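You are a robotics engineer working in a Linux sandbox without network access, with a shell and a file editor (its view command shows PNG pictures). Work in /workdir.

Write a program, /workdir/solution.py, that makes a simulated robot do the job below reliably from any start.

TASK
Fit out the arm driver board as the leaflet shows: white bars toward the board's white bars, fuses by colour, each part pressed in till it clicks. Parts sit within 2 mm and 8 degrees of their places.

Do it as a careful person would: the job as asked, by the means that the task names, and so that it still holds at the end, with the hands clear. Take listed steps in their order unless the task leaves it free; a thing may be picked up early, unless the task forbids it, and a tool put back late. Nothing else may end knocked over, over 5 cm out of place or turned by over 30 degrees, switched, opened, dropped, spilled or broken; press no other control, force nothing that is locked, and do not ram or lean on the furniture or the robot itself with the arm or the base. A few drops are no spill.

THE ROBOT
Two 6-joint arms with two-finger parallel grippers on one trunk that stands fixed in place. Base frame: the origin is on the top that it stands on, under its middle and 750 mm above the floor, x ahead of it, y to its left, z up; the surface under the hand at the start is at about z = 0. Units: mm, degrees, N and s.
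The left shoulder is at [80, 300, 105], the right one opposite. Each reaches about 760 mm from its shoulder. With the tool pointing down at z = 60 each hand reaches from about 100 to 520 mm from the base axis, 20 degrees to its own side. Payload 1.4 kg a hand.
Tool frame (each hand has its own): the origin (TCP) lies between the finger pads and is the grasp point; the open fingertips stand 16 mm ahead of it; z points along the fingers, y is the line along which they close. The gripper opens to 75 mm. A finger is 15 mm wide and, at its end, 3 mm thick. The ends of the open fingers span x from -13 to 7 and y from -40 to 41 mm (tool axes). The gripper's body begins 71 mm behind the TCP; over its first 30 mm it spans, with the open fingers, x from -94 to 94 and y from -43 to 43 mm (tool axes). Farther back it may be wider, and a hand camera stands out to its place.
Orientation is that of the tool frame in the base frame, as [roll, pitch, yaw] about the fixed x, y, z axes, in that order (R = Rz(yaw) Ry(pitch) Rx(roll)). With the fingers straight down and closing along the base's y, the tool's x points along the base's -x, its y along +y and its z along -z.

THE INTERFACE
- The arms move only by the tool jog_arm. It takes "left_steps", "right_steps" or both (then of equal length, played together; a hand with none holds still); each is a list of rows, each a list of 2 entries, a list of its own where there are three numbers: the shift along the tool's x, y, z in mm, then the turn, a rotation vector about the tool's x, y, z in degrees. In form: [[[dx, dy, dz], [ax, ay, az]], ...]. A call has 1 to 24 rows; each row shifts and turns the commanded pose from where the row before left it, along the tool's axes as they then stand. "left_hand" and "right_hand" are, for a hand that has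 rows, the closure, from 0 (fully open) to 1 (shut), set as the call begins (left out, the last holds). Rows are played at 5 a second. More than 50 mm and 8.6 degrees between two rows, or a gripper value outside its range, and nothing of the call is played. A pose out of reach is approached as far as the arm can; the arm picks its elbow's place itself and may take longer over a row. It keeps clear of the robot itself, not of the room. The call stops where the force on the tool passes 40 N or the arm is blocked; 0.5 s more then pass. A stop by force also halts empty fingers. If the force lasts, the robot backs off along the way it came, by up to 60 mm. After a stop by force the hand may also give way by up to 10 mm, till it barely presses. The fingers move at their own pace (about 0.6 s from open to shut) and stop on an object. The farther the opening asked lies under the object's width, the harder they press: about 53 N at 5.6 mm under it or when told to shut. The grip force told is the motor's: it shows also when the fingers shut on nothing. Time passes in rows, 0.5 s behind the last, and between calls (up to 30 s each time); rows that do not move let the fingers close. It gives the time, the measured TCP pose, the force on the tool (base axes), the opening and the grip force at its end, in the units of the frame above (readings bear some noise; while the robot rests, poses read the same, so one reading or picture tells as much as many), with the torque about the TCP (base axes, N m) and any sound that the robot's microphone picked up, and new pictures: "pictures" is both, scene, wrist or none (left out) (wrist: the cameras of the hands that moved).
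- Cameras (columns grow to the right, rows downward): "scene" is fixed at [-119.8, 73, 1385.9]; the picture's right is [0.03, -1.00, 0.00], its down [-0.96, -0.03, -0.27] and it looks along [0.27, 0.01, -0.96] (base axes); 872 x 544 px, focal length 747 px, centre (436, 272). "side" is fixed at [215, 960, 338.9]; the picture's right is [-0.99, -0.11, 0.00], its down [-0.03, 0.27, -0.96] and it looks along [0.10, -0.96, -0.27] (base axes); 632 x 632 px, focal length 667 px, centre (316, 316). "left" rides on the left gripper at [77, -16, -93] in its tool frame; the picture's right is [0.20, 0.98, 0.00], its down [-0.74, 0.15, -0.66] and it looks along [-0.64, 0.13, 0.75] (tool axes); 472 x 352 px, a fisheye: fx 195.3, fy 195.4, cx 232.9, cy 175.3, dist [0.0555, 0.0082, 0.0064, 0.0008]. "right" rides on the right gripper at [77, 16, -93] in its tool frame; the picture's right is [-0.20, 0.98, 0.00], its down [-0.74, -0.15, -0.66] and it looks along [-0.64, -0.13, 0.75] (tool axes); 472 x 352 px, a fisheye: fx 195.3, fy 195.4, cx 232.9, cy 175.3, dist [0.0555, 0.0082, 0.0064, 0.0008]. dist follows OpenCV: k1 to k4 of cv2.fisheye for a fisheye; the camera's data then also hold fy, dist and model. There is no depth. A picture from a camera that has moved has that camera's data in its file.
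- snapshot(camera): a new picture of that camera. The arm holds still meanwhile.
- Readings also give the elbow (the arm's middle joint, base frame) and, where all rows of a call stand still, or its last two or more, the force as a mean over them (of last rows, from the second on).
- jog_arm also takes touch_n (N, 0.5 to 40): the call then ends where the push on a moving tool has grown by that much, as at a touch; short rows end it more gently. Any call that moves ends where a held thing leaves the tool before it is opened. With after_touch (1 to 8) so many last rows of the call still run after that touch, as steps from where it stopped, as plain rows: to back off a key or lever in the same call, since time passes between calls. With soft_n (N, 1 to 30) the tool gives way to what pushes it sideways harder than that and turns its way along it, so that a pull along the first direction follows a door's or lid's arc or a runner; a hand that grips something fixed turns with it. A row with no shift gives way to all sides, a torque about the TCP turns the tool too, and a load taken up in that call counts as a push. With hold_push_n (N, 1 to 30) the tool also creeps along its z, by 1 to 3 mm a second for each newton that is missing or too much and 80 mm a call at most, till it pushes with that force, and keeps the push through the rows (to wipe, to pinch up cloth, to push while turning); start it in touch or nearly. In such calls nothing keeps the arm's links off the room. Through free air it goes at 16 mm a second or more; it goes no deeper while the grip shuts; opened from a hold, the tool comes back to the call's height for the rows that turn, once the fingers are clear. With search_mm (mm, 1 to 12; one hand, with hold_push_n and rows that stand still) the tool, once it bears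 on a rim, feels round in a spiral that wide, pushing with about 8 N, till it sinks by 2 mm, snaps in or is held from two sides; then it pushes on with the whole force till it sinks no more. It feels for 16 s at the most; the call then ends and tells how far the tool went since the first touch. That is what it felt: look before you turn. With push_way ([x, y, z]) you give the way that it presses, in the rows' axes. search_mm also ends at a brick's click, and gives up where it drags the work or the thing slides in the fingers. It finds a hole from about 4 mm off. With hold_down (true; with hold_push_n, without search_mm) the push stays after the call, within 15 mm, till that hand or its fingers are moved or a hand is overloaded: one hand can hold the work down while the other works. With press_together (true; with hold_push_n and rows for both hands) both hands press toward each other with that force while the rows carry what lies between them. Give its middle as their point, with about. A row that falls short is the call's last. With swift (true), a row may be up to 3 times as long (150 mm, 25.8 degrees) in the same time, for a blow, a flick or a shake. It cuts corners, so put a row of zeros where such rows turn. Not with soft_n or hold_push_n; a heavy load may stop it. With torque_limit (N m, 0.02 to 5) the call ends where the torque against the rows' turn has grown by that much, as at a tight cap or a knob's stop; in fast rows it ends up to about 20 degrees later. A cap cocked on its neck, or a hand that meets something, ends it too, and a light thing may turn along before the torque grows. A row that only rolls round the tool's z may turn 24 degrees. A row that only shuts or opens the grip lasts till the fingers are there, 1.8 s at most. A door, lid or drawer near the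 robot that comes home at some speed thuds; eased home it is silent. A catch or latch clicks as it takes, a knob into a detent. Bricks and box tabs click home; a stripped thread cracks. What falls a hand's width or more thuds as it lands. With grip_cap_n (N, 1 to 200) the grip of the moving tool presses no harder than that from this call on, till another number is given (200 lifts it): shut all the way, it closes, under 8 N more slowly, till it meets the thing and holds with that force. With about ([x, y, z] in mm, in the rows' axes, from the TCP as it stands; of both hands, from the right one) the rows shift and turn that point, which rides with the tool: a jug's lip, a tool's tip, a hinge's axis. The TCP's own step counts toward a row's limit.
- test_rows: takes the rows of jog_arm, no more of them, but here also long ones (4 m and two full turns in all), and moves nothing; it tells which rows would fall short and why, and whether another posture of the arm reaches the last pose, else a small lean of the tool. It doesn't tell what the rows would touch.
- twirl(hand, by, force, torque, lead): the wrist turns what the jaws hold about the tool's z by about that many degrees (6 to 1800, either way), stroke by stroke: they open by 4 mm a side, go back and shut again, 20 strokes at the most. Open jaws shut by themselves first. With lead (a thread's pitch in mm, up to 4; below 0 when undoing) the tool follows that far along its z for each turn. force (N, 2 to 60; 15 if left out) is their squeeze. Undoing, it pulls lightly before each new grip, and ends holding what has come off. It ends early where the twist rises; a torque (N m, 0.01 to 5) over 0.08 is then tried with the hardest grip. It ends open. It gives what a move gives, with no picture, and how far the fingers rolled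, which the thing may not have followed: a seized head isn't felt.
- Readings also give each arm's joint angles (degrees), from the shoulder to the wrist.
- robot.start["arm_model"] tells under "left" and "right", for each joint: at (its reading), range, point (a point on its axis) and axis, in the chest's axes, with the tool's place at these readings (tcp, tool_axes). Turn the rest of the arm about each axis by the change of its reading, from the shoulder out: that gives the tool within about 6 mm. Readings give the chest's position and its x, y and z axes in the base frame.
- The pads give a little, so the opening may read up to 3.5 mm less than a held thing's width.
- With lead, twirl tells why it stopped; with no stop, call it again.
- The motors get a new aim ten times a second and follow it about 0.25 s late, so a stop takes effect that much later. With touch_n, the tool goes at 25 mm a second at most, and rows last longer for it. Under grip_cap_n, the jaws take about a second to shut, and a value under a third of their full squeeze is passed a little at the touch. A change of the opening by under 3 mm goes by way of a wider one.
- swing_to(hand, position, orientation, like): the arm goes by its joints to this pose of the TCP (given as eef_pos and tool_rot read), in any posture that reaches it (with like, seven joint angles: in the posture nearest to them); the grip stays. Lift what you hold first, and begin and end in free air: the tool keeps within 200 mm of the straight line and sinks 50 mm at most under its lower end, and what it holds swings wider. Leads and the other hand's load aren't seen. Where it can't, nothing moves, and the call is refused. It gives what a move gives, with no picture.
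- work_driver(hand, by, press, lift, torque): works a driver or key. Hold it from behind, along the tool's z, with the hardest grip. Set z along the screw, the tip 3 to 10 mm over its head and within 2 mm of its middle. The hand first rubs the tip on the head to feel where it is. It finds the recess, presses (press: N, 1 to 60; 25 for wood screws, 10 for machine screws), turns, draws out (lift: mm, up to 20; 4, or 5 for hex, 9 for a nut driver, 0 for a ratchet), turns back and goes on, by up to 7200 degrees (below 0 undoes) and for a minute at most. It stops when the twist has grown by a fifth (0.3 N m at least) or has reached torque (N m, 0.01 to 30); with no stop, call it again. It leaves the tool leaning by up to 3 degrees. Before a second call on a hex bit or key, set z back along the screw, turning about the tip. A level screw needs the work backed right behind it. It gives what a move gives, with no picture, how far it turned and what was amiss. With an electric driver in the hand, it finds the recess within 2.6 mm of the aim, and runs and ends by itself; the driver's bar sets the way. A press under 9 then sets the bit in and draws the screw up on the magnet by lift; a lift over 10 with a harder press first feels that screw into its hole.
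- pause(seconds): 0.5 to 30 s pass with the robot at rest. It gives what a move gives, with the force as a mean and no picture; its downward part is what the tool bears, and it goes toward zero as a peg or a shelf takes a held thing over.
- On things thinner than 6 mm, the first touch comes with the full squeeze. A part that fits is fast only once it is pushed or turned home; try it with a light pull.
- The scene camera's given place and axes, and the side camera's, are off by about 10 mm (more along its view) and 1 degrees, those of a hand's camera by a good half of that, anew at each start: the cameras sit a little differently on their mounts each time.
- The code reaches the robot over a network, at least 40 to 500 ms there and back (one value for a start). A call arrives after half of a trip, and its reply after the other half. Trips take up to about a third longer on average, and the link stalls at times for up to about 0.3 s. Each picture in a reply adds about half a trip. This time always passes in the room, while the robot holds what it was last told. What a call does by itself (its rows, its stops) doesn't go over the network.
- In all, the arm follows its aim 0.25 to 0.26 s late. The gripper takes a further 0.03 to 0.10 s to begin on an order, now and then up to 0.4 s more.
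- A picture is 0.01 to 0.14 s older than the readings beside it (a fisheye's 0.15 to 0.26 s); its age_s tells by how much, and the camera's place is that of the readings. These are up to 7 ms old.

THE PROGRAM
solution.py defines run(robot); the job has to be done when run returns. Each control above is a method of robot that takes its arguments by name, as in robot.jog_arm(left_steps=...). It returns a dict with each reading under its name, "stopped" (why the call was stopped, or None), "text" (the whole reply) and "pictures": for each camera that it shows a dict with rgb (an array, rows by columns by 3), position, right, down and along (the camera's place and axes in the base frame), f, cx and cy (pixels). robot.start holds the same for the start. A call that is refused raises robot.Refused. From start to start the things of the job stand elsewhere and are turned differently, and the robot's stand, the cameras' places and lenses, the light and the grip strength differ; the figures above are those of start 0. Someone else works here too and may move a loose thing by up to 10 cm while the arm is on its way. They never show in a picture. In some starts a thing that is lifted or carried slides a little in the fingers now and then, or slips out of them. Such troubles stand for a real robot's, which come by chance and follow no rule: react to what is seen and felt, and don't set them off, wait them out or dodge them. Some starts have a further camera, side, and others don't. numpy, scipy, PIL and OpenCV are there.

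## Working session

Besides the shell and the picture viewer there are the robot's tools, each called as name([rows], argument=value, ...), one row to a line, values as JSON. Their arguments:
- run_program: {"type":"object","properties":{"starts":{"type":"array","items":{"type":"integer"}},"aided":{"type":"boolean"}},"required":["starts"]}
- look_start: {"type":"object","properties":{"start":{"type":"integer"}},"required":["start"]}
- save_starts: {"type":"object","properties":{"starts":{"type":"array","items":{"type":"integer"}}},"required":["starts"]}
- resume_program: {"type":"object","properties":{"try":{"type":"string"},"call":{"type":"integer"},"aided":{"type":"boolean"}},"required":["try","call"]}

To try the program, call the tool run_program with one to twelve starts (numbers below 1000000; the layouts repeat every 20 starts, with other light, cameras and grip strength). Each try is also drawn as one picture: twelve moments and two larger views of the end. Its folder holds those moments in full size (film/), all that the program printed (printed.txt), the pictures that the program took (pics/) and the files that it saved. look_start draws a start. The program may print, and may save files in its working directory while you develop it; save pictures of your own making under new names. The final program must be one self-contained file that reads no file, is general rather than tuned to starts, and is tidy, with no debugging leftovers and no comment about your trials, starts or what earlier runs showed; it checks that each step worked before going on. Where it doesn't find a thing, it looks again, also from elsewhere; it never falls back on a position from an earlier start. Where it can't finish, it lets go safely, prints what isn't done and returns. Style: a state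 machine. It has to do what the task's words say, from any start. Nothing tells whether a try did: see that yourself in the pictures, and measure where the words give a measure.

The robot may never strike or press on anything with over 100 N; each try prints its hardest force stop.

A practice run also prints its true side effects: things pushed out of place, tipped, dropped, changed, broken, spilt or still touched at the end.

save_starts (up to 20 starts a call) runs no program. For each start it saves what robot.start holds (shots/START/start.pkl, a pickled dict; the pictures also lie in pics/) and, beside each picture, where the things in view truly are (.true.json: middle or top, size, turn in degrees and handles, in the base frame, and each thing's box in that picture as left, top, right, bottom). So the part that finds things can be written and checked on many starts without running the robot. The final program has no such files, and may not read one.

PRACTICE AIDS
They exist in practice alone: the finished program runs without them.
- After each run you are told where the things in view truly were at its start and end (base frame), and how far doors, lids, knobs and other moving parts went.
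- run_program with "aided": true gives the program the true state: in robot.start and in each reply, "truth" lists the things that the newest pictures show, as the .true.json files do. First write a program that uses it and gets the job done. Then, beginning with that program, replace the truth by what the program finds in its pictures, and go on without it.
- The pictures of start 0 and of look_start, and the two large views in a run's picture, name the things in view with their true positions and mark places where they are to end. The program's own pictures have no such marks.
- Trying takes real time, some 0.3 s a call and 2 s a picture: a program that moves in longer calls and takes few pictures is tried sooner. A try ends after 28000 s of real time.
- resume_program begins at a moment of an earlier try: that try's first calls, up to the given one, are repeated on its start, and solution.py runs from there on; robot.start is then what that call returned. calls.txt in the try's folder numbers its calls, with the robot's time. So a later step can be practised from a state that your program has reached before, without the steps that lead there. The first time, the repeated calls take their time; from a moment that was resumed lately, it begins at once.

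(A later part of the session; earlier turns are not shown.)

```bash
cd /workdir; sed -n 1,520p dev/final.py
```

```text
"""Fits out the arm driver board with its thirteen parts, in the leaflet's order.

Everything is seen with the hand cameras, by matching rendered models to the
pictures.  Units are mm and radians; poses are 4 x 4 matrices.
"""
import contextlib
import copy
import itertools
from collections import Counter
from dataclasses import dataclass, replace
from functools import cached_property

import cv2
import numpy as np
from scipy.spatial import ConvexHull
from scipy.spatial.transform import Rotation

DEG = np.pi / 180
SIDES = ("left", "right")


# ------------------------------------------------------------------ geometry

def rot(axis, angle):
    """Rotation matrices about a coordinate axis."""
    angle = np.asarray(angle, float)
    i, j = (axis + 1) % 3, (axis + 2) % 3
    R = np.zeros(angle.shape + (3, 3))
    R[..., axis, axis] = 1
    R[..., i, i] = R[..., j, j] = np.cos(angle)
    R[..., j, i] = np.sin(angle)
    R[..., i, j] = -R[..., j, i]
    return R


def pose(R=np.eye(3), p=(0, 0, 0)):
    R, p = np.asarray(R, float), np.asarray(p, float)
    T = np.zeros(np.broadcast_shapes(R.shape[:-2], p.shape[:-1]) + (4, 4))
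    T[..., :3, :3], T[..., :3, 3], T[..., 3, 3] = R, p, 1
    return T


def shift(x=0.0, y=0.0, z=0.0):
    return pose(p=(x, y, z))


def flat_pose(x, y, yaw, z=0.0):
    return pose(rot(2, yaw), np.stack(np.broadcast_arrays(x, y, z), -1))


def yaw_of(T):
    return np.arctan2(T[..., 1, 0], T[..., 0, 0])


def inv(T):
    R = np.swapaxes(T[..., :3, :3], -1, -2)
    return pose(R, -(R @ T[..., :3, 3:])[..., 0])


def apply(T, points):
    """Points (n x 3) carried by one pose or by each of many."""
    return np.asarray(points, float) @ np.swapaxes(T[..., :3, :3], -1, -2) + T[..., None, :3, 3]


def exp6(v):
    """Pose from a shift and a rotation vector."""
    v = np.asarray(v, float)
    R = Rotation.from_rotvec(v[..., 3:].reshape(-1, 3)).as_matrix()
    return pose(R.reshape(v.shape[:-1] + (3, 3)), v[..., :3])


def log6(T):
    turn = Rotation.from_matrix(T[..., :3, :3].reshape(-1, 3, 3)).as_rotvec()
    return np.concatenate([T[..., :3, 3], turn.reshape(T.shape[:-2] + (3,))], -1)


def gap_between(A, B):
    """Distance and angle between two poses."""
    v = log6(inv(A) @ B)
    return np.linalg.norm(v[..., :3], axis=-1), np.linalg.norm(v[..., 3:], axis=-1)


def blend(A, B, shares):
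    """Poses on the straight way from A to B."""
    return A @ exp6(np.multiply.outer(shares, log6(inv(A) @ B)))


def spread(mm, degrees):
    """Standard deviations of a pose."""
    return np.r_[np.broadcast_to(mm, 3), np.broadcast_to(degrees, 3) * DEG]


def carried_spread(T, mm, degrees):
    """The covariance, in a pose's own axes, of errors along and about the axes that the pose is given in."""
    back = T[:3, :3].T
    change = np.block([[back, back @ np.cross(T[:3, 3], np.eye(3))], [np.zeros((3, 3)), back]])
    return change @ np.diag(spread(mm, degrees) ** 2) @ change.T


# ---------------------------------------------------------------- kinematics

ARM_FOOT = {"left": (60, 300, 0), "right": (60, -300, 0)}
JOINT_AXES = (2, 1, 1, 1, 0, 2)
JOINT_STEPS = ((0, 0, 105), (20, 0, 0), (0, 0, 264), (245, 0, 60), (0, 0, -74), (0, 0, 0))
JOINT_RANGE = DEG * np.array([(-148, 148), (-88, 118), (-88, 85), (-178, -2), (-88, 88), (-118, 118)])
LINK_MASSES = ((1, 1.2, (0, 0, 132)), (2, 1.0, (120, 0, 55)), (3, 0.46, (50, 0, -55)),
               (4, 0.35, (0, 0, -5)), (5, 0.65, (-5, 0, -85)))
DOWN = np.diag([-1.0, 1.0, -1.0])
SHOULDER = np.eye(6)[1]
WRIST_IN_TOOL = np.array([-44, 0, -166.3])


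def links(side, q):
    """Nominal frames of the six joints and of the tool."""
    q = np.asarray(q, float)
    frames = [pose(p=ARM_FOOT[side])]
    for j in range(6):
        frames.append(frames[-1] @ pose(rot(JOINT_AXES[j], q[..., j]), JOINT_STEPS[j]))
    return frames[1:] + [frames[-1] @ pose(DOWN, WRIST_IN_TOOL)]


def forward(side, q):
    return links(side, q)[-1]


def inverse(side, T):
    """Joint angles for nominal tool poses, and the margin to the end of their range."""
    R = T[..., :3, :3]
    wrist = T[..., :3, 3] + R @ WRIST_IN_TOOL - ARM_FOOT[side]
    q1 = np.arctan2(wrist[..., 1], wrist[..., 0])
    M = rot(2, -q1) @ R @ DOWN
    pitch = np.arctan2(M[..., 0, 2], M[..., 2, 2])
    q5 = -np.arcsin(np.clip(M[..., 1, 2], -1, 1))
    q6 = np.arctan2(M[..., 1, 0], M[..., 1, 1])
    out = np.hypot(wrist[..., 0], wrist[..., 1]) - 20 + 74 * np.sin(pitch)
    up = wrist[..., 2] - 105 + 74 * np.cos(pitch)
    span, upper, fore = np.hypot(out, up), 264, np.hypot(245, 60)
    bend = np.arccos(np.clip((span ** 2 + upper ** 2 - fore ** 2) / (2 * span * upper), -1, 1))
    q2 = np.arctan2(out, up) - bend
    q23 = np.arctan2(60, 245) - np.arctan2(up - upper * np.cos(q2), out - upper * np.sin(q2))
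    q = np.stack([q1, q2, q23 - q2, pitch - q23, q5, q6], -1)
    margin = np.minimum(q - JOINT_RANGE[:, 0], JOINT_RANGE[:, 1] - q).min(-1)
    return q, np.minimum(margin, (upper + fore - span) / 200)


def gravity_load(q):
    """Rough torque of the arm's own weight on each joint, in N m."""
    frames = links("left", q)
    load = np.zeros(np.shape(q))
    for link, mass, centre in LINK_MASSES:
        point = apply(frames[link], [centre])[..., 0, :]
        for j in range(link + 1):
            lever, axis = point - frames[j][..., :3, 3], frames[j][..., :3, JOINT_AXES[j]]
            load[..., j] += mass * 0.00981 * (lever[..., 0] * axis[..., 1] - lever[..., 1] * axis[..., 0])
    return load


def tool_pose(p, yaw=0.0, pitch=0.0, roll=0.0):
    """Tool at p; with all angles at zero it points down, the camera toward the robot."""
    return pose(rot(2, yaw) @ rot(1, pitch) @ rot(0, roll) @ DOWN, p)


# ----------------------------------------------------------- render and match

def box(material, x, y, z):
    return material, np.array(list(itertools.product(x, y, z)), float)


def block(material, x, y, length, width, z0, z1):
    return box(material, (x - length / 2, x + length / 2), (y - width / 2, y + width / 2), (z0, z1))


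def disc(material, x, y, radius, z0, z1):
    angles = (np.arange(8) + 0.5) * np.pi / 4
    return material, np.array([(x + radius * np.cos(a), y + radius * np.sin(a), z) for a in angles for z in (z0, z1)])


def hull_planes(corners):
    planes = ConvexHull(corners).equations
    return planes[np.unique(planes.round(4) + 0.0, axis=0, return_index=True)[1]]


class Model:
    """Convex solids.  Faces of one material that look the same way form a region of one colour."""

    def __init__(self, solids):
        self.regions, self.spans, self.starts = [], [], []
        planes, ids, points = [], [], []
        for material, corners in solids:
            faces, size = hull_planes(corners), np.ptp(corners, axis=0)
            self.spans.append((len(planes), len(planes) + len(faces)))
            for face in faces:
                axis = int(np.abs(face[:3]).argmax())
                region = (material, axis, 1 if face[axis] > 0 else -1)
                if size.min() < 0.35:
                    region = (material, int(size.argmin()), 1)
                if region not in self.regions:
                    self.regions.append(region)
                planes.append(face)
                ids.append(self.regions.index(region))
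            if size.max() > 45:  # long edges bend in a fisheye picture
                i, j = np.triu_indices(len(corners), 1)
                corners = np.vstack([corners] + [corners[i] * t + corners[j] * (1 - t) for t in (0.2, 0.4, 0.6, 0.8)])
            self.starts.append(sum(map(len, points)))
            points.append(corners)
        self.planes, self.ids, self.points = np.array(planes), np.array(ids), np.vstack(points)
        self.solids = [corners for _, corners in solids]
        self.paint = np.array([PAINT[name.split(":")[0]] for name, _, _ in self.regions]) / 255
        self.rough, self.mirror = (np.array([name.endswith(finish) for name, _, _ in self.regions])
                                   for finish in (":rough", ":mirror"))
        self.facing = np.array([sign * np.eye(3)[axis] for _, axis, sign in self.regions])

    def colours(self, T):
        """The colour to expect of each region under light from above."""
        return self.paint * (0.72 + 0.28 * self.facing @ T[2, :3])[:, None]


class View:
    """A fisheye picture and the pose of its camera."""

    BLUR = 0.85

    def __init__(self, picture, T):
        self.image, self.T, self.scenery = picture["rgb"].astype(np.float32) / 255, T, []
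        self.focal = np.array([picture["f"], picture["fy"]])
        self.centre = np.array([picture["cx"], picture["cy"]])
        self.angles = np.linspace(0, 2.2, 600)
        self.radii = self.angles * np.polyval(list(picture["dist"][::-1]) + [1], self.angles ** 2)
        height, width = self.image.shape[:2]
        self.size = np.array([width, height])
        u, v = np.meshgrid(np.arange(width), np.arange(height))
        self.valid = (np.hypot(u - width / 2, v - height / 2) < width / 2 - 8).astype(np.float32)
        pixels = self.image[::4, ::4]
        bare = (np.ptp(pixels, axis=-1) < 0.16 * pixels.max(-1)) & (pixels.min(-1) > 0.2)
        bare &= np.tensordot(T[2, :3], self.rays(u[::4, ::4], v[::4, ::4]), 1) < -0.3
        if bare.sum() > 300:
            self.image *= 0.65 / np.median(pixels[bare])

    def project(self, points):
        """Pixels of points given in the camera's frame."""
        r = np.hypot(points[..., 0], points[..., 1]) + 1e-9
        radius = np.interp(np.arctan2(r, points[..., 2]), self.angles, self.radii)
        return points[..., :2] * (radius / r)[..., None] * self.focal + self.centre

    def pixels(self, points):
        """Pixels of points given in the world."""
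        return self.project((points - self.T[:3, 3]) @ self.T[:3, :3])

    def rays(self, u, v):
        x, y = (u - self.centre[0]) / self.focal[0], (v - self.centre[1]) / self.focal[1]
        r = np.hypot(x, y) + 1e-9
        angle = np.interp(r, self.radii, self.angles)
        return np.stack([x * np.sin(angle) / r, y * np.sin(angle) / r, np.cos(angle)])

    def sample(self, points, image=None):
        """Colours at a grid of world points, and where they are valid."""
        at = self.pixels(points).astype(np.float32)
        source = self.image if image is None else image
        return cv2.remap(source, at, None, cv2.INTER_LINEAR), cv2.remap(self.valid, at, None, cv2.INTER_LINEAR) > 0.99

    def hide(self, model, T, margin):
        """A copy of the view in which a model, grown by some pixels, is masked out."""
        mask = np.zeros(self.valid.shape, np.uint8)
        for corners in np.split(self.pixels(apply(T, model.points)), model.starts[1:]):
            cv2.fillConvexPoly(mask, cv2.convexHull(corners.round().astype(np.int32)), 1)
        view = copy.copy(self)
        view.valid = self.valid * (1 - cv2.dilate(mask, np.ones((2 * margin + 1,) * 2, np.uint8)))
        return view

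    def share_seen(self, points):
        return self.sample(points[None])[1].mean()


TONE_AXES = np.array([(1 / 3, 1 / 3, 1 / 3), (0.707, -0.707, 0), (0.408, 0.408, -0.816)], np.float32).T


def tone(colours):
    """Brightness and two axes of hue, all logarithmic."""
    return np.log(np.maximum(colours, 0) + 0.06).astype(np.float32) @ TONE_AXES


def smooth(image, sigma):
    size = 2 * int(2.6 * sigma + 0.5) + 1
    return cv2.GaussianBlur(image, (size, size), sigma, borderType=cv2.BORDER_REPLICATE).reshape(image.shape)


def fill(image, known):
    """Spreads the known pixels into the rest."""
    weight = known.astype(np.float32)[..., None] + 1e-9
    both = np.concatenate([image * weight, weight], -1)
    total = both + both.mean((0, 1)) * 1e-5
    for k, sigma in enumerate((1.2, 3, 8)):
        total += smooth(both, sigma) * 0.03 ** (k + 1)
    return total[..., :3] / total[..., 3:]


class Patch:
    """The part of a view around some world points, in cells of `step` pixels with 2 x 2 rays each."""

    FINE = 2

    def __init__(self, view, points, margin, step=1):
        at = view.pixels(points)
        low = np.clip(at.min(0) - margin, 0, view.size - 4 * step).astype(int)
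        high = np.clip(at.max(0) + margin, low + 4 * step, view.size).astype(int)
        self.view, self.step, self.low = view, step, low
        self.width, self.height = width, height = (high - low) // step
        cut = np.s_[low[1]:low[1] + height * step, low[0]:low[0] + width * step]
        self.image = cv2.resize(view.image[cut], (width, height), interpolation=cv2.INTER_AREA)
        self.valid = cv2.resize(view.valid[cut], (width, height), interpolation=cv2.INTER_AREA)
        self.blur = view.BLUR / step
        if step > 1:
            self.image, self.blur = smooth(self.image, 0.7), np.hypot(self.blur, 0.7)
        j, i = np.meshgrid(np.arange(width * self.FINE), np.arange(height * self.FINE))
        self.cell = i // self.FINE * width + j // self.FINE
        u = low[0] - 0.5 + (j + (i * 0.382 + 0.2) % 1) * step / self.FINE
        v = low[1] - 0.5 + (i + (j * 0.382 + 0.7) % 1) * step / self.FINE
        self.rays = view.rays(u, v).astype(np.float32)
        self.set_scenery(())

    def set_scenery(self, scenery):
        """Renders the (model, pose) pairs that stay put while another model is matched."""
        self.near, self.label = np.zeros(self.cell.shape, np.float32), np.zeros(self.cell.shape, np.int32)
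        self.colours = np.zeros((1, 3))
        for model, T in scenery:
            self.cast(model, T, self.near, self.label, len(self.colours))
            self.colours = np.vstack([self.colours, model.colours(T)])

    def backdrops(self, scenery):
        """The scenery in its paint, several times and a little shifted; white where there is none."""
        self.set_scenery(scenery)
        self.colours[0] = 1
        image = self.colours.astype(np.float32)[self.label[::self.FINE, ::self.FINE]]
        return [np.roll(image, way, (0, 1)) for way in ((0, 0), (-2, -1), (1, -2), (2, 1), (-1, 2))]

    def cast(self, model, T, near, label, first):
        """Draws region numbers from `first` on into label, and inverse distances into near."""
        T = inv(self.view.T) @ T
        normals = model.planes[:, :3] @ T[:3, :3].T
        offsets = normals @ T[:3, 3] - model.planes[:, 3]
        scaled = (normals / np.where(abs(offsets) < 1e-6, 1e-6, offsets)[:, None]).astype(np.float32)
        at = (self.view.project(apply(T, model.points)) - self.low + 0.5) * self.FINE / self.step
        lows = np.clip(np.minimum.reduceat(at, model.starts) - 2, 0, near.shape[::-1]).astype(int).tolist()
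        highs = np.clip(np.maximum.reduceat(at, model.starts) + 3, 0, near.shape[::-1]).astype(int).tolist()
        for (a, b), (x0, y0), (x1, y1) in zip(model.spans, lows, highs):
            if x1 <= x0 or y1 <= y0:
                continue
            front = offsets[a:b] < 0
            if not front.any():
                continue
            rays = self.rays[:, y0:y1, x0:x1].reshape(3, -1)
            entries = scaled[a:b][front] @ rays
            entry = entries.min(0)
            hit = np.flatnonzero((entry > near[y0:y1, x0:x1].ravel()) & (entry > (scaled[a:b][~front] @ rays).max(0)))
            y, x = np.divmod(hit, x1 - x0)
            near[y + y0, x + x0] = entry[hit]
            label[y + y0, x + x0] = first + model.ids[a:b][front][entries[:, hit].argmin(0)]


class Match:
    """How well a model at pose T explains a patch, with the colours of its regions left free."""

    def __init__(self, patch, model, T, stiffness=1.0):
        self.patch, self.model, self.T = patch, model, T
        self.noise, self.band = (0.06, 3) if patch.step == 1 else (0.1, 5)
        self.near, label = patch.near.copy(), patch.label.copy()
        patch.cast(model, T, self.near, label, len(patch.colours))
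        expected = np.vstack([patch.colours, model.colours(T)])
        present = np.bincount(label.ravel(), minlength=len(expected)) > 0
        present[0] = True
        self.used = np.flatnonzero(present)
        self.label = (np.cumsum(present) - 1)[label]
        self.own = self.used >= len(patch.colours)
        self.regions, count = self.used[self.own] - len(patch.colours), len(self.used)
        shares = np.bincount((patch.cell * count + self.label).ravel(), minlength=patch.valid.size * count)
        shares = smooth(shares.astype(np.float32).reshape(patch.height, patch.width, -1) / patch.FINE ** 2, patch.blur)
        self.cover = shares[..., self.own].sum(-1)
        self.area = (self.cover * patch.valid).sum()
        bare = (shares[..., 0] > 0.97) & (patch.valid > 0.9)
        if patch.step == 1 or not bare.any():
            self.ground = fill(patch.image, bare)
        else:
            self.ground = np.broadcast_to(np.median(patch.image[bare], 0), patch.image.shape)
        self.shares, seen = shares, (patch.image - shares[..., :1] * self.ground).reshape(-1, 3)
        self.valid = patch.valid * (1 - 0.9 * shares[..., self.own] @ model.rough[self.regions])
        shares, valid = shares[..., 1:].reshape(len(seen), -1), self.valid.ravel()
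        self.expected, weight = expected[self.used[1:]], valid
        for _ in range(2):
            weighted = shares * weight[:, None]
            self.colours = np.linalg.solve(weighted.T @ shares + stiffness * np.eye(count - 1),
                                           weighted.T @ seen + stiffness * self.expected).astype(np.float32)
            rest = seen - shares @ self.colours
            weight = valid / (1 + (rest ** 2).sum(1) / (3 * self.noise) ** 2)
        self.areas, self.rest = valid @ shares, rest.reshape(patch.image.shape)
        self.trust = weight.reshape(patch.height, patch.width, 1)
        self.detail = self.high_pass(self.rest)
        error = (self.detail ** 2).sum(-1).ravel() / self.noise ** 2
        self.weight, self.cost = valid / (1 + error), valid @ np.log1p(error)

    def high_pass(self, image):
        """Takes out slow changes of light, such as shadows and sheen."""
        return image - smooth(image * self.trust, self.band) / (smooth(self.trust, self.band) + 1e-4)

    def edges(self, *images):
        """A weight that is high along the model's edges, and the fine detail of the images."""
        valid = self.patch.valid[..., None]
        lines = smooth(np.abs(np.gradient(self.shares[..., self.own], axis=(0, 1))).sum((0, 3)), 1)
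        details = [(image - smooth(image * valid, 2) / (smooth(valid, 2) + 1e-4)) * valid for image in images]
        return np.minimum(lines / 0.3, 1) * self.valid ** 2, *details

    def painted(self, colours):
        return self.shares[..., 1:] @ colours.astype(np.float32) + self.shares[..., :1] * self.ground

    def agreement(self):
        """How well the picture's edges correlate with those of the model in its paint."""
        weight, drawn, seen = self.edges(self.painted(self.expected), self.patch.image)
        both, first, second = ((weight * (a * b).sum(-1)).sum() for a, b in ((drawn, seen), (drawn, drawn), (seen, seen)))
        return both / np.sqrt(first * second + 1e-9)

    def lengths(self):
        """Lengths in mm along the model's edges, by contrast.

        They are: what the picture has, what the model leaves over of that, what the model has in its paint,
        and how much of that the picture has in the same hues.
        """
        colours, mirrors = self.expected.copy(), np.flatnonzero(self.own[1:])[self.model.mirror[self.regions]]
        colours[mirrors] = self.colours[mirrors]
        tones = (tone(image) * np.float32((1, 2.5, 2.5)) for image in (self.painted(colours), self.patch.image))
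        weight, whole, left, *hues = self.edges(self.patch.image, self.rest.astype(np.float32), *tones)
        drawn, seen = (detail / np.sqrt((detail ** 2).sum(-1, keepdims=True) + 0.11 ** 2) for detail in hues)
        strengths = [np.log1p((detail ** 2).sum(-1) / 0.04 ** 2) for detail in (whole, left)]
        view = self.patch.view
        scale = np.linalg.norm(view.T[:3, 3] - self.T[:3, 3]) / view.focal[0]
        return [scale * (weight * each).sum() for each in (*strengths, (drawn ** 2).sum(-1), (drawn * seen).sum(-1))]

    def slopes(self):
        """Change of the picture with a step of the pose in the model's own frame."""
        patch = self.patch
        T = inv(patch.view.T) @ self.T
        label, near, cell, width = self.label.ravel(), self.near.ravel(), patch.cell.ravel(), self.label.shape[1]
        table, ground = np.vstack([(0, 0, 0), self.colours]).astype(np.float32), self.ground.reshape(-1, 3)
        slopes = np.zeros(patch.valid.size * 18)
        for axis, stride in enumerate((1, width)):
            a = np.flatnonzero(label[:-stride] != label[stride:])
            a = a[a % width < width - 1]
            front = np.where(near[a] > near[a + stride], a, a + stride)
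            a, front = a[self.own[label[front]]], front[self.own[label[front]]]
            b = a + stride
            points = (patch.rays.reshape(3, -1)[:, front] / near[front]).T.astype(float)
            at = patch.view.project(points + 0.01 * np.vstack([(0, 0, 0), T[:3, :3].T])[:, None])[..., axis]
            flow = (at[1:] - at[0]).T * 100 / (patch.step * patch.FINE)
            flow = np.hstack([flow, np.cross(apply(inv(T), points), flow)])
            before, after = (np.where(label[i, None] == 0, ground[cell[i]], table[label[i]]) for i in (a, b))
            change = ((before - after)[:, :, None] * flow[:, None, :]).ravel() / 2
            for i in (a, b):
                slopes += np.bincount((cell[i][:, None] * 18 + np.arange(18)).ravel(), change, slopes.size)
        slopes = slopes.astype(np.float32).reshape(patch.height, patch.width, 18)
        return self.high_pass(smooth(slopes, patch.blur)).reshape(-1, 6)

    def normal_equations(self):
        slopes = self.slopes()
        weighted = slopes * np.repeat(self.weight, 3)[:, None] / self.noise ** 2
        return (weighted.T @ slopes).astype(float), (weighted.T @ self.detail.ravel()).astype(float)


@dataclass
class Fit:
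    T: np.ndarray
    information: np.ndarray
    matches: list

    @property
    def agreement(self):
        return np.average([match.agreement() for match in self.matches],
                          weights=[np.sqrt(match.area) + 1e-6 for match in self.matches])

    @cached_property
    def lengths(self):
        return np.mean([match.lengths() for match in self.matches], 0)

    @property
    def explained(self):
        """How much of the pictures' edges the model accounts for, in whatever colours."""
        return self.lengths[0] - self.lengths[1]

    @property
    def share(self):
        return self.explained / (self.lengths[0] + 1e-6)

    @property
    def support(self):
        """The share of the model's edges that the pictures have in the right hues."""
        return self.lengths[3] / (self.lengths[2] + 1e-6)

    @property
    def hidden(self):
        """Whether too little of the model is in sight to judge by."""
        return self.lengths[2] < 100

    @property
    def merit(self):
        """Tells the right one from other poses of the same model."""
        return self.explained + 3 * self.lengths[3] - self.lengths[2]


def fit(views, model, T, sigma, levels=((2, 5), (1, 5)), scenery=(), stiffness=1.0, wobble=0.0):
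    """Moves a model from T until it matches the views, coarse to fine.

    Sigma tells how far it may be from T, in its own axes; the cameras may be off by about `wobble` mm, all or each.
    """
    start, prior = T, np.diag(1 / sigma ** 2) if sigma.ndim == 1 else np.linalg.inv(sigma)
    play = np.array([np.diag(spread(mm, 0.3 * mm) ** 2) for mm in np.broadcast_to(wobble, len(views))])
    offsets = np.zeros((len(views), 6))
    for step, rounds in levels:
        patches = [Patch(view, apply(T, model.points), 7 * step, step) for view in views]
        for patch in patches:
            patch.set_scenery([*scenery, *patch.view.scenery])
        for _ in range(rounds):
            matches = [Match(patch, model, T @ exp6(offset), stiffness) for patch, offset in zip(patches, offsets)]
            normals, pulls = map(np.array, zip(*(match.normal_equations() for match in matches)))
```

```bash
cd /workdir; sed -n 520,1010p dev/final.py
```

```text
            normals, pulls = map(np.array, zip(*(match.normal_equations() for match in matches)))
            yields = np.linalg.inv(np.eye(6) + normals @ play)
            pulls = 1.3 * pulls + np.einsum("nij,nj->ni", normals, offsets)
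            information = (yields @ normals).sum(0)
            move = np.linalg.solve(information + prior,
                                   np.einsum("nij,nj->i", yields, pulls) + prior @ log6(inv(T) @ start))
            T, before = T @ exp6(move), offsets
            offsets = np.einsum("nij,nj->ni", play @ yields, pulls - normals @ move)
            change = move + offsets - before
            if np.einsum("ni,nij,nj", change, normals, change) < 0.5 * len(views):
                break
    return Fit(T, information, matches)


# -------------------------------------------------------------------- models

PAINT = dict(plate=(130, 130, 140), pcb=(15, 100, 60), white=(220, 210, 200), socket=(35, 42, 62), slot=(8, 10, 14),
             red=(175, 28, 28), blue=(30, 90, 175), yellow=(205, 170, 25), green=(48, 142, 62), shade=(50, 55, 45),
             text=(120, 160, 140), steel=(175, 180, 195), brass=(90, 70, 32), purple=(78, 33, 112),
             alu=(130, 128, 148), black=(20, 18, 24), orange=(220, 122, 35), glass=(12, 14, 20), navy=(31, 68, 130),
             finger=(25, 24, 24), pink=(210, 140, 150), tray=(200, 195, 200), slate=(30, 40, 59),
             paper=(190, 170, 145), table=(160, 162, 155), shadow=(100, 100, 100), print=(165, 85, 30))
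PCB_TOP, TRAY_FLOOR = 14.6, 4.0
DRIVER_X, RELAY_X, FUSE_X, PLUG_X = (-66, -22, 22, 66), (43, 78), (-72, -42, -12), (26.1, 66.1)
PCB = block("pcb", 0, 0, 186, 136.4, PCB_TOP - 1.6, PCB_TOP)


def board_solids():
    """The bare board: x along its long side, y toward the row of drivers."""
    solids = [block("plate", 0, 0, 200, 150, 1.6, 7.1), PCB]

    def stand(material, x, y, length, width, top):
        solids.append(block(material, x, y, length, width, PCB_TOP, top))

    def paint(material, x, y, length, width, z=PCB_TOP):
        solids.append(block(material, x, y, length, width, z, z + 0.1))

    for x, lettering in zip(DRIVER_X, (18, 14, 23, 21)):
        stand("socket:driver", x, 41.24, 26.7, 32, 23.0)
        paint("white", x, 20.8, 25.3, 3.5)
        paint("text", x, 61.9, lettering, 4.5)
        for side in (-1, 1):
            paint("slot", x + side * 10.55, 41.24, 2.9, 28.7, 23.0)
    stand("socket", -56, -5.6, 51.7, 23.7, 23.0)
    paint("white", -86.3, -5.6, 3.5, 22.5)
    stand("socket", 3, -5.6, 24.6, 27.8, 23.0)
    paint("white", 3, -24.2, 23.4, 3.5)
    for side in (-1, 1):
        paint("slot", -56, -5.6 + side * 9.05, 48.2, 2.9, 23.0)
        paint("slot", 3, -5.6 + side * 11.1, 21.1, 2.9, 23.0)
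    for x in RELAY_X:
        stand("socket", x, -5.6, 23.6, 16.8, 25.4)
        paint("white", x - 16.1, -5.6, 3.5, 14.7)
        paint("text", x, 7.3, 9, 4.5)
        paint("slot", x - 6.7, -5.6, 3.1, 8, 25.4)
        paint("slot", x + 5.4, -5.6, 8.9, 3.1, 25.4)
    for x in PLUG_X:
        paint("white", x, -58.2, 22.3, 3.5)
        paint("shade", x, -47.6, 20, 8.5)
        for side in (-1, 1):
            stand("green", x + side * 11, -47.6, 1.9, 11.8, 24.9)
            stand("green", x, -47.6 + side * 5.08, 20, 1.63, 24.9)
    for x, colour in zip(FUSE_X, ("red", "blue", "yellow")):
        stand(colour, x, -47.6, 22.1, 9.1, 24.9)
        paint("text", x, -38.8, 14, 4.5)
        for side in (-1, 1):
            paint("shade:" + colour, x + side * 4.6, -47.6, 7.2, 2.7, 24.9)
    for x, y in [*itertools.product((-88, 88), (-62.9, 62.9)), (0, 18.3)]:
        solids.append(disc("steel", x, y, 1.9, PCB_TOP, 16.3))
    return solids


def moved(T, solids):
    return [(material, apply(T, corners)) for material, corners in solids]


def mark(material, x, y, z):
    return box(material, x, y, (z, z + 0.1))


def pin_rows(apart, length, turned=False):
    """A module's two headers.  As in all parts, z = 0 is at the tips of the pins."""
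    solids = [block(material, 0, side * apart / 2, *size) for side in (-1, 1)
              for material, size in (("black", (length, 3.6, 7, 11.9)), ("brass:rough", (length - 2.9, 1.2, 0, 7)))]
    return moved(flat_pose(0, 0, turned * np.pi / 2), solids)


def driver_solids():
    return pin_rows(21.2, 29, True) + [
        block("purple", 0, 0, 25.9, 33, 11.9, 13.5), block("alu:rough", 0, 3.8, 16.8, 16, 13.5, 28),
        mark("white", (-12.3, 12.3), (-16.2, -10.8), 13.5), disc("steel", -5.9, -7.7, 1.9, 13.5, 15)]


def processor_solids():
    return pin_rows(18.2, 49.5) + [
        block("slate", 0, 0, 55, 23.5, 11.9, 13.5), block("steel", 8.1, 0, 23.7, 15.9, 13.5, 16.2),
        block("steel:plug", -23, 0, 8.4, 8.4, 13.5, 16.1), mark("white", (-15.7, -10.3), (-11.15, 11.15), 13.5)]


def display_solids():
    return pin_rows(22.4, 21.2) + [
        block("navy", 0, 0, 33.8, 32.8, 11.9, 13.5), block("glass", 0, 3.3, 32, 22.1, 13.5, 15.5),
        mark("white", (-15.3, 15.3), (-15.8, -10.3), 13.5)]


def relay_solids():
    return [block("orange", 0, 0, 22.5, 15.5, 9, 33.6), mark("white", (-10.9, -5.5), (-7.3, 7.3), 33.6),
            *(mark("print", x, (-2.2, 2.2), 33.6) for x in ((-2.4, 3.4), (5.2, 8.8))),
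            block("steel:mirror", -6.7, 0, 1.2, 6.3, 0, 9), block("steel:wide:mirror", 5.4, 0, 7, 1.2, 0, 9)]


def plug_solids():
    solids = [block("green", 0, 0, 21.5, 13.5, 8.4, 23), block("green:tongue", 0, 0, 17.6, 6.9, 0, 8.4),
              mark("white", (-10.2, 10.2), (-6.4, -2), 23)]
    for x in (-7.5, -2.5, 2.5, 7.5):
        solids += [disc("steel", x, 2.8, 1.8, 23, 23.2), block("black", x, -6.75, 3.2, 0.2, 11, 15.6)]
    return solids


def fuse_solids(colour):
    return [block(colour, 0, 0, 18.4, 4, 6.6, 16.8), block(colour + ":cap", 0, 0, 19.2, 5.1, 16.8, 18.8),
            mark(colour + ":rough", (-4, 4), (-2.1, 2.1), 18.8), *(block("steel", x, 0, 5.6, 0.9, 0, 6.6) for x in (-4.6, 4.6))]


def holder(x, y, length, width, top, slots, turned=False):
    """A block in a tray; slots are (x, y, length, width)."""
    solids = [block("pink", 0, 0, length, width, TRAY_FLOOR, top)] + [block("shade", *s, top, top + 0.1) for s in slots]
    return moved(flat_pose(x, y, turned * np.pi / 2), solids)


def modules_tray_solids():
    solids = holder(-26.03, 75.36, 27, 29.9, 11.9, [(0, y, 21.1, 2.3) for y in (-11.1, 11.1)])
    solids += holder(65.8, 74.47, 53.9, 26.1, 11.9, [(0, y, 48.2, 2.3) for y in (-9.05, 9.05)])
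    for x, y in itertools.product((-17.98, 66.29), (-89.32, -9.39)):
        solids += holder(x, y, 29.2, 33.8, 11.9, [(x, 0, 2.3, 28.7) for x in (-10.55, 10.55)], x > 0 and y < -50)
    return solids


def fuse_tray_solids():
    solids = []
    for x in (-71.8, 8):
        solids += holder(x, 71.86, 25.4, 19, 14.5, [(-6.7, 0, 2.6, 7.5), (5.4, 0, 8.4, 2.6)], x > 0)
        solids.append(block("shade:well", x, -5.85, 19.6, 8.2, TRAY_FLOOR, TRAY_FLOOR + 0.1))
        for side in (-1, 1):
            solids += holder(x + side * 11.4, -5.85, 3.2, 13.6, 13.6, []) + holder(x, side * 5.45 - 5.85, 19.6, 2.7, 13.6, [])
    for x in (-76.7, -12.28, 52.14):
        solids += holder(x, -82.16, 23.7, 11, 13.6, [(x, 0, 6.8, 2.2) for x in (-4.6, 4.6)])
    return solids


TRAY_BOTTOM = block("tray", 0, 0, 274.7, 291.7, 0, TRAY_FLOOR)
TRAY_RIM = [block("tray:rim", side * x, side * y, length, width, 0, 9.5) for side in (-1, 1)
            for x, y, length, width in ((138.67, 0, 2.7, 285), (0, 147.2, 268, 2.7))]
TRAY_CARD = block("paper", 0, 147.7, 91.6, 2, TRAY_FLOOR, 40.5)


# The leaflet's green pictures, x along its lower edge and y up its slope, and the slices that cover its stand.
LEAFLET_PICTURES = ((-152, 196, 80, 45), (-52, 196, 80, 45), (48, 193, 80, 48), (157, 200, 84, 76),
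                    (-155, 65, 94, 85), (-58, 55, 90, 80), (49, 74, 80, 46), (150, 69, 90, 67))
LEAFLET_SLOPE = pose(rot(0, 60 * DEG))
LEAFLET_SLICES = [box("paper", (-218, 218), (y - 8, 200), (0, min(1.73 * y + 14, 270)))[1] for y in range(0, 156, 6)]

# Sections of a finger: z, the two ends in x, the inner face, the outer face at the low and at the high x.
TIP = 15.0
FINGER = ((13.8, -6.0, 5.85, 0, 2, 2.75), (-7.2, -24.4, 5.4, 0.3, 5, 6.5), (-24, -40.5, 5.9, 1.8, 8, 11.7),
          (-39, -57.8, 5.6, 2.5, 13, 18.6), (-55, -88, 7.7, 2.7, 17, 22.1))


def finger_solids(gap):
    return [(f"finger:{side}{k}",
             np.array([(x, side * (gap / 2 + y), z) for z, low, high, inner, thin, thick in FINGER[k:k + 2]
                       for x, y in ((low, inner), (high, inner), (high, thick), (low, thin))]))
            for side in (-1, 1) for k in range(len(FINGER) - 1)]


def palm_model(gap):
    """What else of the gripper shows in its own camera."""
    roots = [box("finger", (-88, 9), (side * gap / 2, side * (gap / 2 + 23)), (-72, -54)) for side in (-1, 1)]
    return Model(roots + [box("finger", (-94, 13), (y, y + 31), (-85, -67)) for y in (-62, -31, 0, 31)])


# --------------------------------------------------------------- calibration

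@dataclass
class Sight:
    """A landmark's pose in a hand camera, with the weight of each direction."""
    side: str
    q: np.ndarray
    way: np.ndarray
    name: str
    place: int
    seen: np.ndarray
    whiten: np.ndarray


class Calibration:
    """Where the hand cameras truly are, learnt from the sight of things that lie flat on the table.

    An arm's errors are its foot's pose, joint offsets, the camera's mount, play and sag under load.
    """

    SIGMA = np.r_[spread((12, 12, 8), (1.2, 1.2, 2)), DEG * np.array([1, 1.5, 2, 3, 2, 3]), spread(6, 0.6),
                  np.full(6, 0.06 * DEG), DEG * np.array([0.01, 0.06, 0.06, 0.3, 0.3, 0.01])]
    WOBBLE, ROAM, SURPRISE = spread(0.55, 0.18), np.array([300, 300, 1.0]), 55

    def __init__(self, mounts):
        self.mounts = mounts
        self.errors = {side: np.zeros(30) for side in SIDES}
        self.places, self.sights = np.zeros((0, 3)), []

    @staticmethod
    def joint_errors(errors, way, load):
        play = DEG * np.array([0.12, 0.03, 0, 0.11, 0.14, 0.24]) + errors[..., 18:24]
        sag = DEG * np.array([0, 0.05, 0.05, 0.2, 0, 0]) + errors[..., 24:30]
        lean = DEG * np.array([0, 0, 0, 0.14, 0.14, 0])
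        return errors[..., 6:12] - play * way + sag * load + lean * np.tanh(load / 0.1)

    @staticmethod
    def foot(side, errors):
        return pose(p=ARM_FOOT[side]) @ exp6(errors[..., :6]) @ inv(pose(p=ARM_FOOT[side]))

    def camera(self, side, q, way=0.0, errors=None):
        """True pose of a camera at joint readings q, reached by moving each joint the given way."""
        errors = self.errors[side] if errors is None else errors
        flange = forward(side, q + self.joint_errors(errors, way, gravity_load(q)))
        return self.foot(side, errors) @ flange @ self.mounts[side] @ exp6(errors[..., 12:18])

    def readings(self, side, camera, way=0.0):
        """The inverse of camera(), with the margin to the end of the joints' range."""
        errors = self.errors[side]
        flange = inv(self.foot(side, errors)) @ camera @ inv(self.mounts[side] @ exp6(errors[12:18]))
        true, margin = inverse(side, flange)
        q = true - self.joint_errors(errors, way, gravity_load(true))
        return q, np.minimum(margin, inverse(side, forward(side, q))[1])

    def place(self, name):
        """Where a landmark was last seen."""
        sights = [sight for sight in self.sights if sight.name == name]
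        return flat_pose(*self.places[sights[-1].place]) if sights else None

    def add(self, view, name, match):
        """Notes that a view shows a landmark as matched."""
        covariance = 4 * np.linalg.inv(match.information + np.diag(spread(50, 20) ** -2)) + np.diag(self.WOBBLE ** 2)
        places = [sight.place for sight in self.sights if sight.name == name]
        if not places:
            places, self.places = [len(self.places)], np.vstack([self.places, (*match.T[:2, 3], yaw_of(match.T))])
        self.sights.append(Sight(view.side, view.q, view.way, name, places[-1], inv(view.T) @ match.T,
                                 np.linalg.cholesky(np.linalg.inv(covariance)).T))

    def forget(self, names):
        self.sights = [sight for sight in self.sights if sight.name not in names]

    def linearise(self):
        """Misfits of all sights and their slopes by all unknowns, both in standard deviations."""
        rest, slopes = np.zeros((len(self.sights), 6)), np.zeros((len(self.sights), 6, 60 + self.places.size))
        nudges = np.vstack([np.zeros(33), np.diag(np.r_[self.SIGMA, self.ROAM]) * 1e-3])[:, None]
        for k, side in enumerate(SIDES):
            rows = [i for i, sight in enumerate(self.sights) if sight.side == side]
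            if rows:
                _, q, way, _, place, seen, whiten = map(np.array, zip(*(vars(self.sights[i]).values() for i in rows)))
                cameras = self.camera(side, q, way, self.errors[side] + nudges[..., :30])
                places = flat_pose(*np.moveaxis(self.places[place] + nudges[..., 30:], -1, 0))
                misfits = np.einsum("nij,knj->nik", whiten, log6(inv(places) @ cameras @ seen))
                for i, index, misfit in zip(rows, place, misfits):
                    columns = np.r_[30 * k + np.arange(30), 60 + 3 * index + np.arange(3)]
                    rest[i], slopes[i][:, columns] = misfit[:, 0], (misfit[:, 1:] - misfit[:, :1]) * 1e3
        return rest, slopes

    def adjust(self):
        """Least squares.  Returns the misfits that are left, their slopes, and the covariance of the unknowns."""
        for _ in range(6):
            rest, slopes = self.linearise()
            flat = slopes.reshape(rest.size, -1)
            covariance = np.linalg.inv(flat.T @ flat + np.eye(flat.shape[1]))
            prior = np.r_[self.errors["left"] / self.SIGMA, self.errors["right"] / self.SIGMA, np.zeros(self.places.size)]
            move = -covariance @ (flat.T @ rest.ravel() + prior)
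            for k, side in enumerate(SIDES):
                self.errors[side] = self.errors[side] + move[30 * k:30 * k + 30] * self.SIGMA
            self.places = self.places + move[60:].reshape(-1, 3) * self.ROAM
            if abs(slopes @ move).max() < 1:
                break
        return rest + slopes @ move, slopes, covariance

    def solve(self):
        """Adjusts errors and places to the sights.

        Where it explains much, a landmark is taken to have been moved between two sights, or a sight to be wrong.
        """
        while self.sights:
            rest, slopes, covariance = self.adjust()
            wrong = [r @ np.linalg.solve(1.001 * np.eye(6) - J @ covariance @ J.T, r) for r, J in zip(rest, slopes)]
            moved = np.zeros(len(self.sights))
            for index in range(len(self.places)):
                own, pull, cross = np.s_[60 + 3 * index:63 + 3 * index], np.zeros(3), np.zeros((3, len(covariance)))
                for i in [i for i, sight in enumerate(self.sights) if sight.place == index][:0:-1]:
                    pull, cross = pull + slopes[i][:, own].T @ rest[i], cross + slopes[i][:, own].T @ slopes[i]
                    moved[i] = pull @ np.linalg.solve(cross[:, own] + np.eye(3) - cross @ covariance @ cross.T, pull)
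            if max(moved.max(), max(wrong)) < self.SURPRISE:
                return
            if moved.max() > 0.85 * max(wrong):
                index = self.sights[moved.argmax()].place
                self.places = np.vstack([self.places, self.places[index]])
                for sight in self.sights[moved.argmax():]:
                    if sight.place == index:
                        sight.place = len(self.places) - 1
            else:
                del self.sights[np.argmax(wrong)]


class Lag:
    """How far each joint comes to rest short of its command, by load and direction; a Kalman filter."""

    NOISE = DEG * np.array([0.11, 0.16, 0.25, 0.2, 0.12, 0.14])

    def __init__(self):
        self.state = DEG * np.array([(0, 0, 0.35, 0, 0, 0), (0, 0, 0.1, 0.13, 0, 0), (-0.45, 0, 0.3, 0.12, 0, 0),
                                     (0.2, 0, 0.35, 0.4, 0, 0), (0, 0, 0.5, 0.6, 0, 0), (0, 0, 0.65, 0, 0, 0)])
        self.covariance = np.tile(np.diag((DEG * np.array([0.3, 0.08, 0.2, 0.06, 0.1, 0.1])) ** 2), (6, 1, 1))

    @staticmethod
    def features(q, way):
        load = gravity_load(q)
        return np.stack([np.ones_like(load), load, way, way * abs(load), way > 0, way < 0], -1)

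    def expect(self, q, way):
        return (self.features(q, way) * self.state).sum(-1)

    def idle(self, q):
        """The lag at which a joint is farthest from slipping either way."""
        return (self.expect(q, np.ones(6)) + self.expect(q, -np.ones(6))) / 2

    def learn(self, q, way, lag, slid, travel):
        """Takes in the lag of the joints that were sliding at the end of a free move."""
        keep = np.exp(-travel / (25 * DEG))
        fade = np.diag([1, 1, 1, 1, keep, keep])
        self.state = self.state @ fade
        self.covariance = fade @ self.covariance @ fade + (np.eye(6) - fade ** 2) * (0.12 * DEG) ** 2
        features = self.features(q, way)
        for j in np.flatnonzero(slid):
            spreads = self.covariance[j] @ features[j]
            gain = spreads / (features[j] @ spreads + self.NOISE[j] ** 2)
            self.state[j] += gain * np.clip(lag[j] - features[j] @ self.state[j], -DEG, DEG)
            self.covariance[j] -= np.outer(gain, spreads)


# -------------------------------------------------------------------- motion

class Stopped(Exception):
    """A move ended early, on a force or a block."""


def ramp(start, end, degrees):
    """Joint angles that lead from start to end in steps of about so many degrees, twelve at the most."""
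    return np.linspace(start, end, 2 + min(int(abs(end - start).max() / (degrees * DEG)), 11))[1:]


def read_pose(reply, side):
    R = Rotation.from_euler("xyz", reply[side + "_tool_rot"], degrees=True).as_matrix()
    return pose(R, reply[side + "_eef_pos"])


def given_mount(reply, side):
    picture = reply["pictures"][side]
    R = Rotation.from_matrix(np.array([picture["right"], picture["down"], picture["along"]]).T).as_matrix()
    return inv(read_pose(reply, side)) @ pose(R, picture["position"])


class Ear:
    """Tells whether a part has clicked home and not popped out again."""

    def __init__(self):
        self.clicked = False

    def listen(self, reply):
        heard = str(reply.get("heard", ""))
        if "snap" in heard or "pop" in heard:
            self.clicked = heard.rfind("snap") > heard.rfind("pop")


class Arm:
    """One arm with its hand.  All poses in and out are true ones, by the calibration."""

    OPEN = 75.0
    STIFFNESS = np.array([80, 80, 80, 10, 10, 10])  # of the joints, in N m for each radian

    def __init__(self, robot, side, calibration, ear):
        self.robot, self.side, self.calibration, self.ear = robot, side, calibration, ear
        self.mount, self.measured = calibration.mounts[side], False
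        self.lag, self.way, self.push = Lag(), np.zeros(6), np.zeros(6)
        self.note(robot.start)
        self.command, self.load, self.adrift = self.q, np.zeros((0, 3)), True
        self.note_lens()

    def note_lens(self):
        """Marks which pixels show the table, well clear of the open fingers and of the picture's edge."""
        view = self.view()
        self.lens = view.hide(*view.fingers, 8)
        self.lens.valid = cv2.erode(self.lens.valid, np.ones((25, 25)), borderType=cv2.BORDER_CONSTANT, borderValue=0)

    def note(self, reply):
        self.reply, self.gap = reply, reply[self.side + "_finger_gap"]
        self.q = inverse(self.side, read_pose(reply, self.side))[0]
        self.ear.listen(reply)

    @property
    def T(self):
        return self.tool(self.q, self.way)

    def tool(self, q, way=0.0):
        return self.calibration.camera(self.side, q, way) @ inv(self.mount)

    def joints(self, T, way=0.0):
        return self.calibration.readings(self.side, T @ self.mount, way)

    def resync(self):
        """Gives the arm an absolute command, as the last one is unknown at the start and after a stop.

        Where the robot finds no way to do that, the arm stays adrift till the next time.
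        """
        command = self.q + self.lag.idle(self.q)
        T = forward(self.side, command)
        try:
            self.note(self.robot.swing_to(hand=self.side, position=T[:3, 3].tolist(),
                                          orientation=Rotation.from_matrix(T[:3, :3]).as_euler("xyz", True).tolist()))
        except self.robot.Refused:
            return
        self.command, self.push, self.adrift = command, np.zeros(6), bool(self.reply["stopped"])

    def send(self, commands, gap=None, pictures="none", **options):
        """Plays commanded joint angles as rows of jog_arm."""
        waypoints = [self.command]
        for command in np.clip(commands, JOINT_RANGE[:, 0] + 0.4 * DEG, JOINT_RANGE[:, 1] - 0.4 * DEG):
            waypoints += list(self.arc(waypoints[-1], command, 48, 8.3))
        poses = forward(self.side, np.array(waypoints))
        rows = [[step[:3].tolist(), (step[3:] / DEG).tolist()] for step in log6(inv(poses[:-1]) @ poses[1:])]
        if gap is not None:
            options[self.side + "_hand"] = float(np.clip(1 - gap / self.OPEN, 0, 1))
        for first in range(0, len(rows), 24):
            self.note(self.robot.jog_arm(**{self.side + "_steps": rows[first:first + 24]}, **options,
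                                         pictures=pictures if first + 24 >= len(rows) else "none"))
            if self.reply["stopped"] or "out of reach" in self.reply["text"]:
                self.command, self.push, self.adrift = self.q, np.zeros(6), True
                raise Stopped(self.reply["stopped"] or "out of reach")
        self.command = waypoints[-1]

    def follow(self, path, free=True, still=1, lead=0.0, **options):
        """Moves through joint readings, leading each joint by its lag.  Returns a View if one is asked for."""
        start, turned, pushes = self.q, self.q.copy(), []
        for q in path:
            moving = abs(q - turned) > np.where(np.sign(q - turned) == self.push, 0, 0.06 * DEG)
            self.push = np.where(moving, np.sign(q - turned), self.push)
            turned = np.where(moving, q, turned)
            pushes.append(self.push)
        commands = list(path + lead + self.lag.expect(np.array(path), np.array(pushes)))
        self.send(commands + commands[-1:] * still, **options)
        trail = np.vstack([start, path[:-1]]) if len(path) > 1 else start[None]
        slid = ((self.q - trail) * self.push).max(0) > 0.25 * DEG
        self.way = np.where(slid, self.push, np.clip(self.way + (self.q - start) / (0.15 * DEG), -1, 1))
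        if free and not self.adrift:
            self.lag.learn(self.q, self.push, self.command - self.q, slid, abs(self.q - start).max())
        return self.view() if "pictures" in options else None

    def arc(self, start, end, mm=42, degrees=7):
        """Joint angles on the straight way from start to end, no more than a row apart."""
        count = 1
        while True:
            path = np.linspace(start, end, count + 1)
            poses = forward(self.side, path)
            distance, angle = gap_between(poses[:-1], poses[1:])
            excess = max(distance.max() / mm, angle.max() / (degrees * DEG))
            if excess <= 1:
                return path[1:]
            count = int(count * excess) + 1

    def slide(self, T, step=15.0, **options):
        """Moves the tool along a straight line."""
        start = self.T
        distance, angle = gap_between(start, T)
        count = int(max(distance / step, angle / (6 * DEG))) + 1
        poses = blend(start, T, np.arange(1, count + 1) / count)
        way = np.sign(self.joints(T)[0] - self.joints(start)[0])
        return self.follow(self.joints(poses, way)[0], **options)

    def miss(self, T, point):
        """The turns of shoulder and wrist that would bring a point of the tool to its place and yaw at T."""
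        now, joints = self.T, np.eye(6)[[1, 3, 4, 5]]

        def offset(other):
            return np.concatenate([apply(other, [point])[..., 0, :] - apply(now, [point])[0], log6(other @ inv(now))[..., 5:]], -1)

        return np.linalg.solve(offset(self.tool(self.q + 1e-3 * joints, self.way)).T * 1e3, offset(T)) @ joints
```

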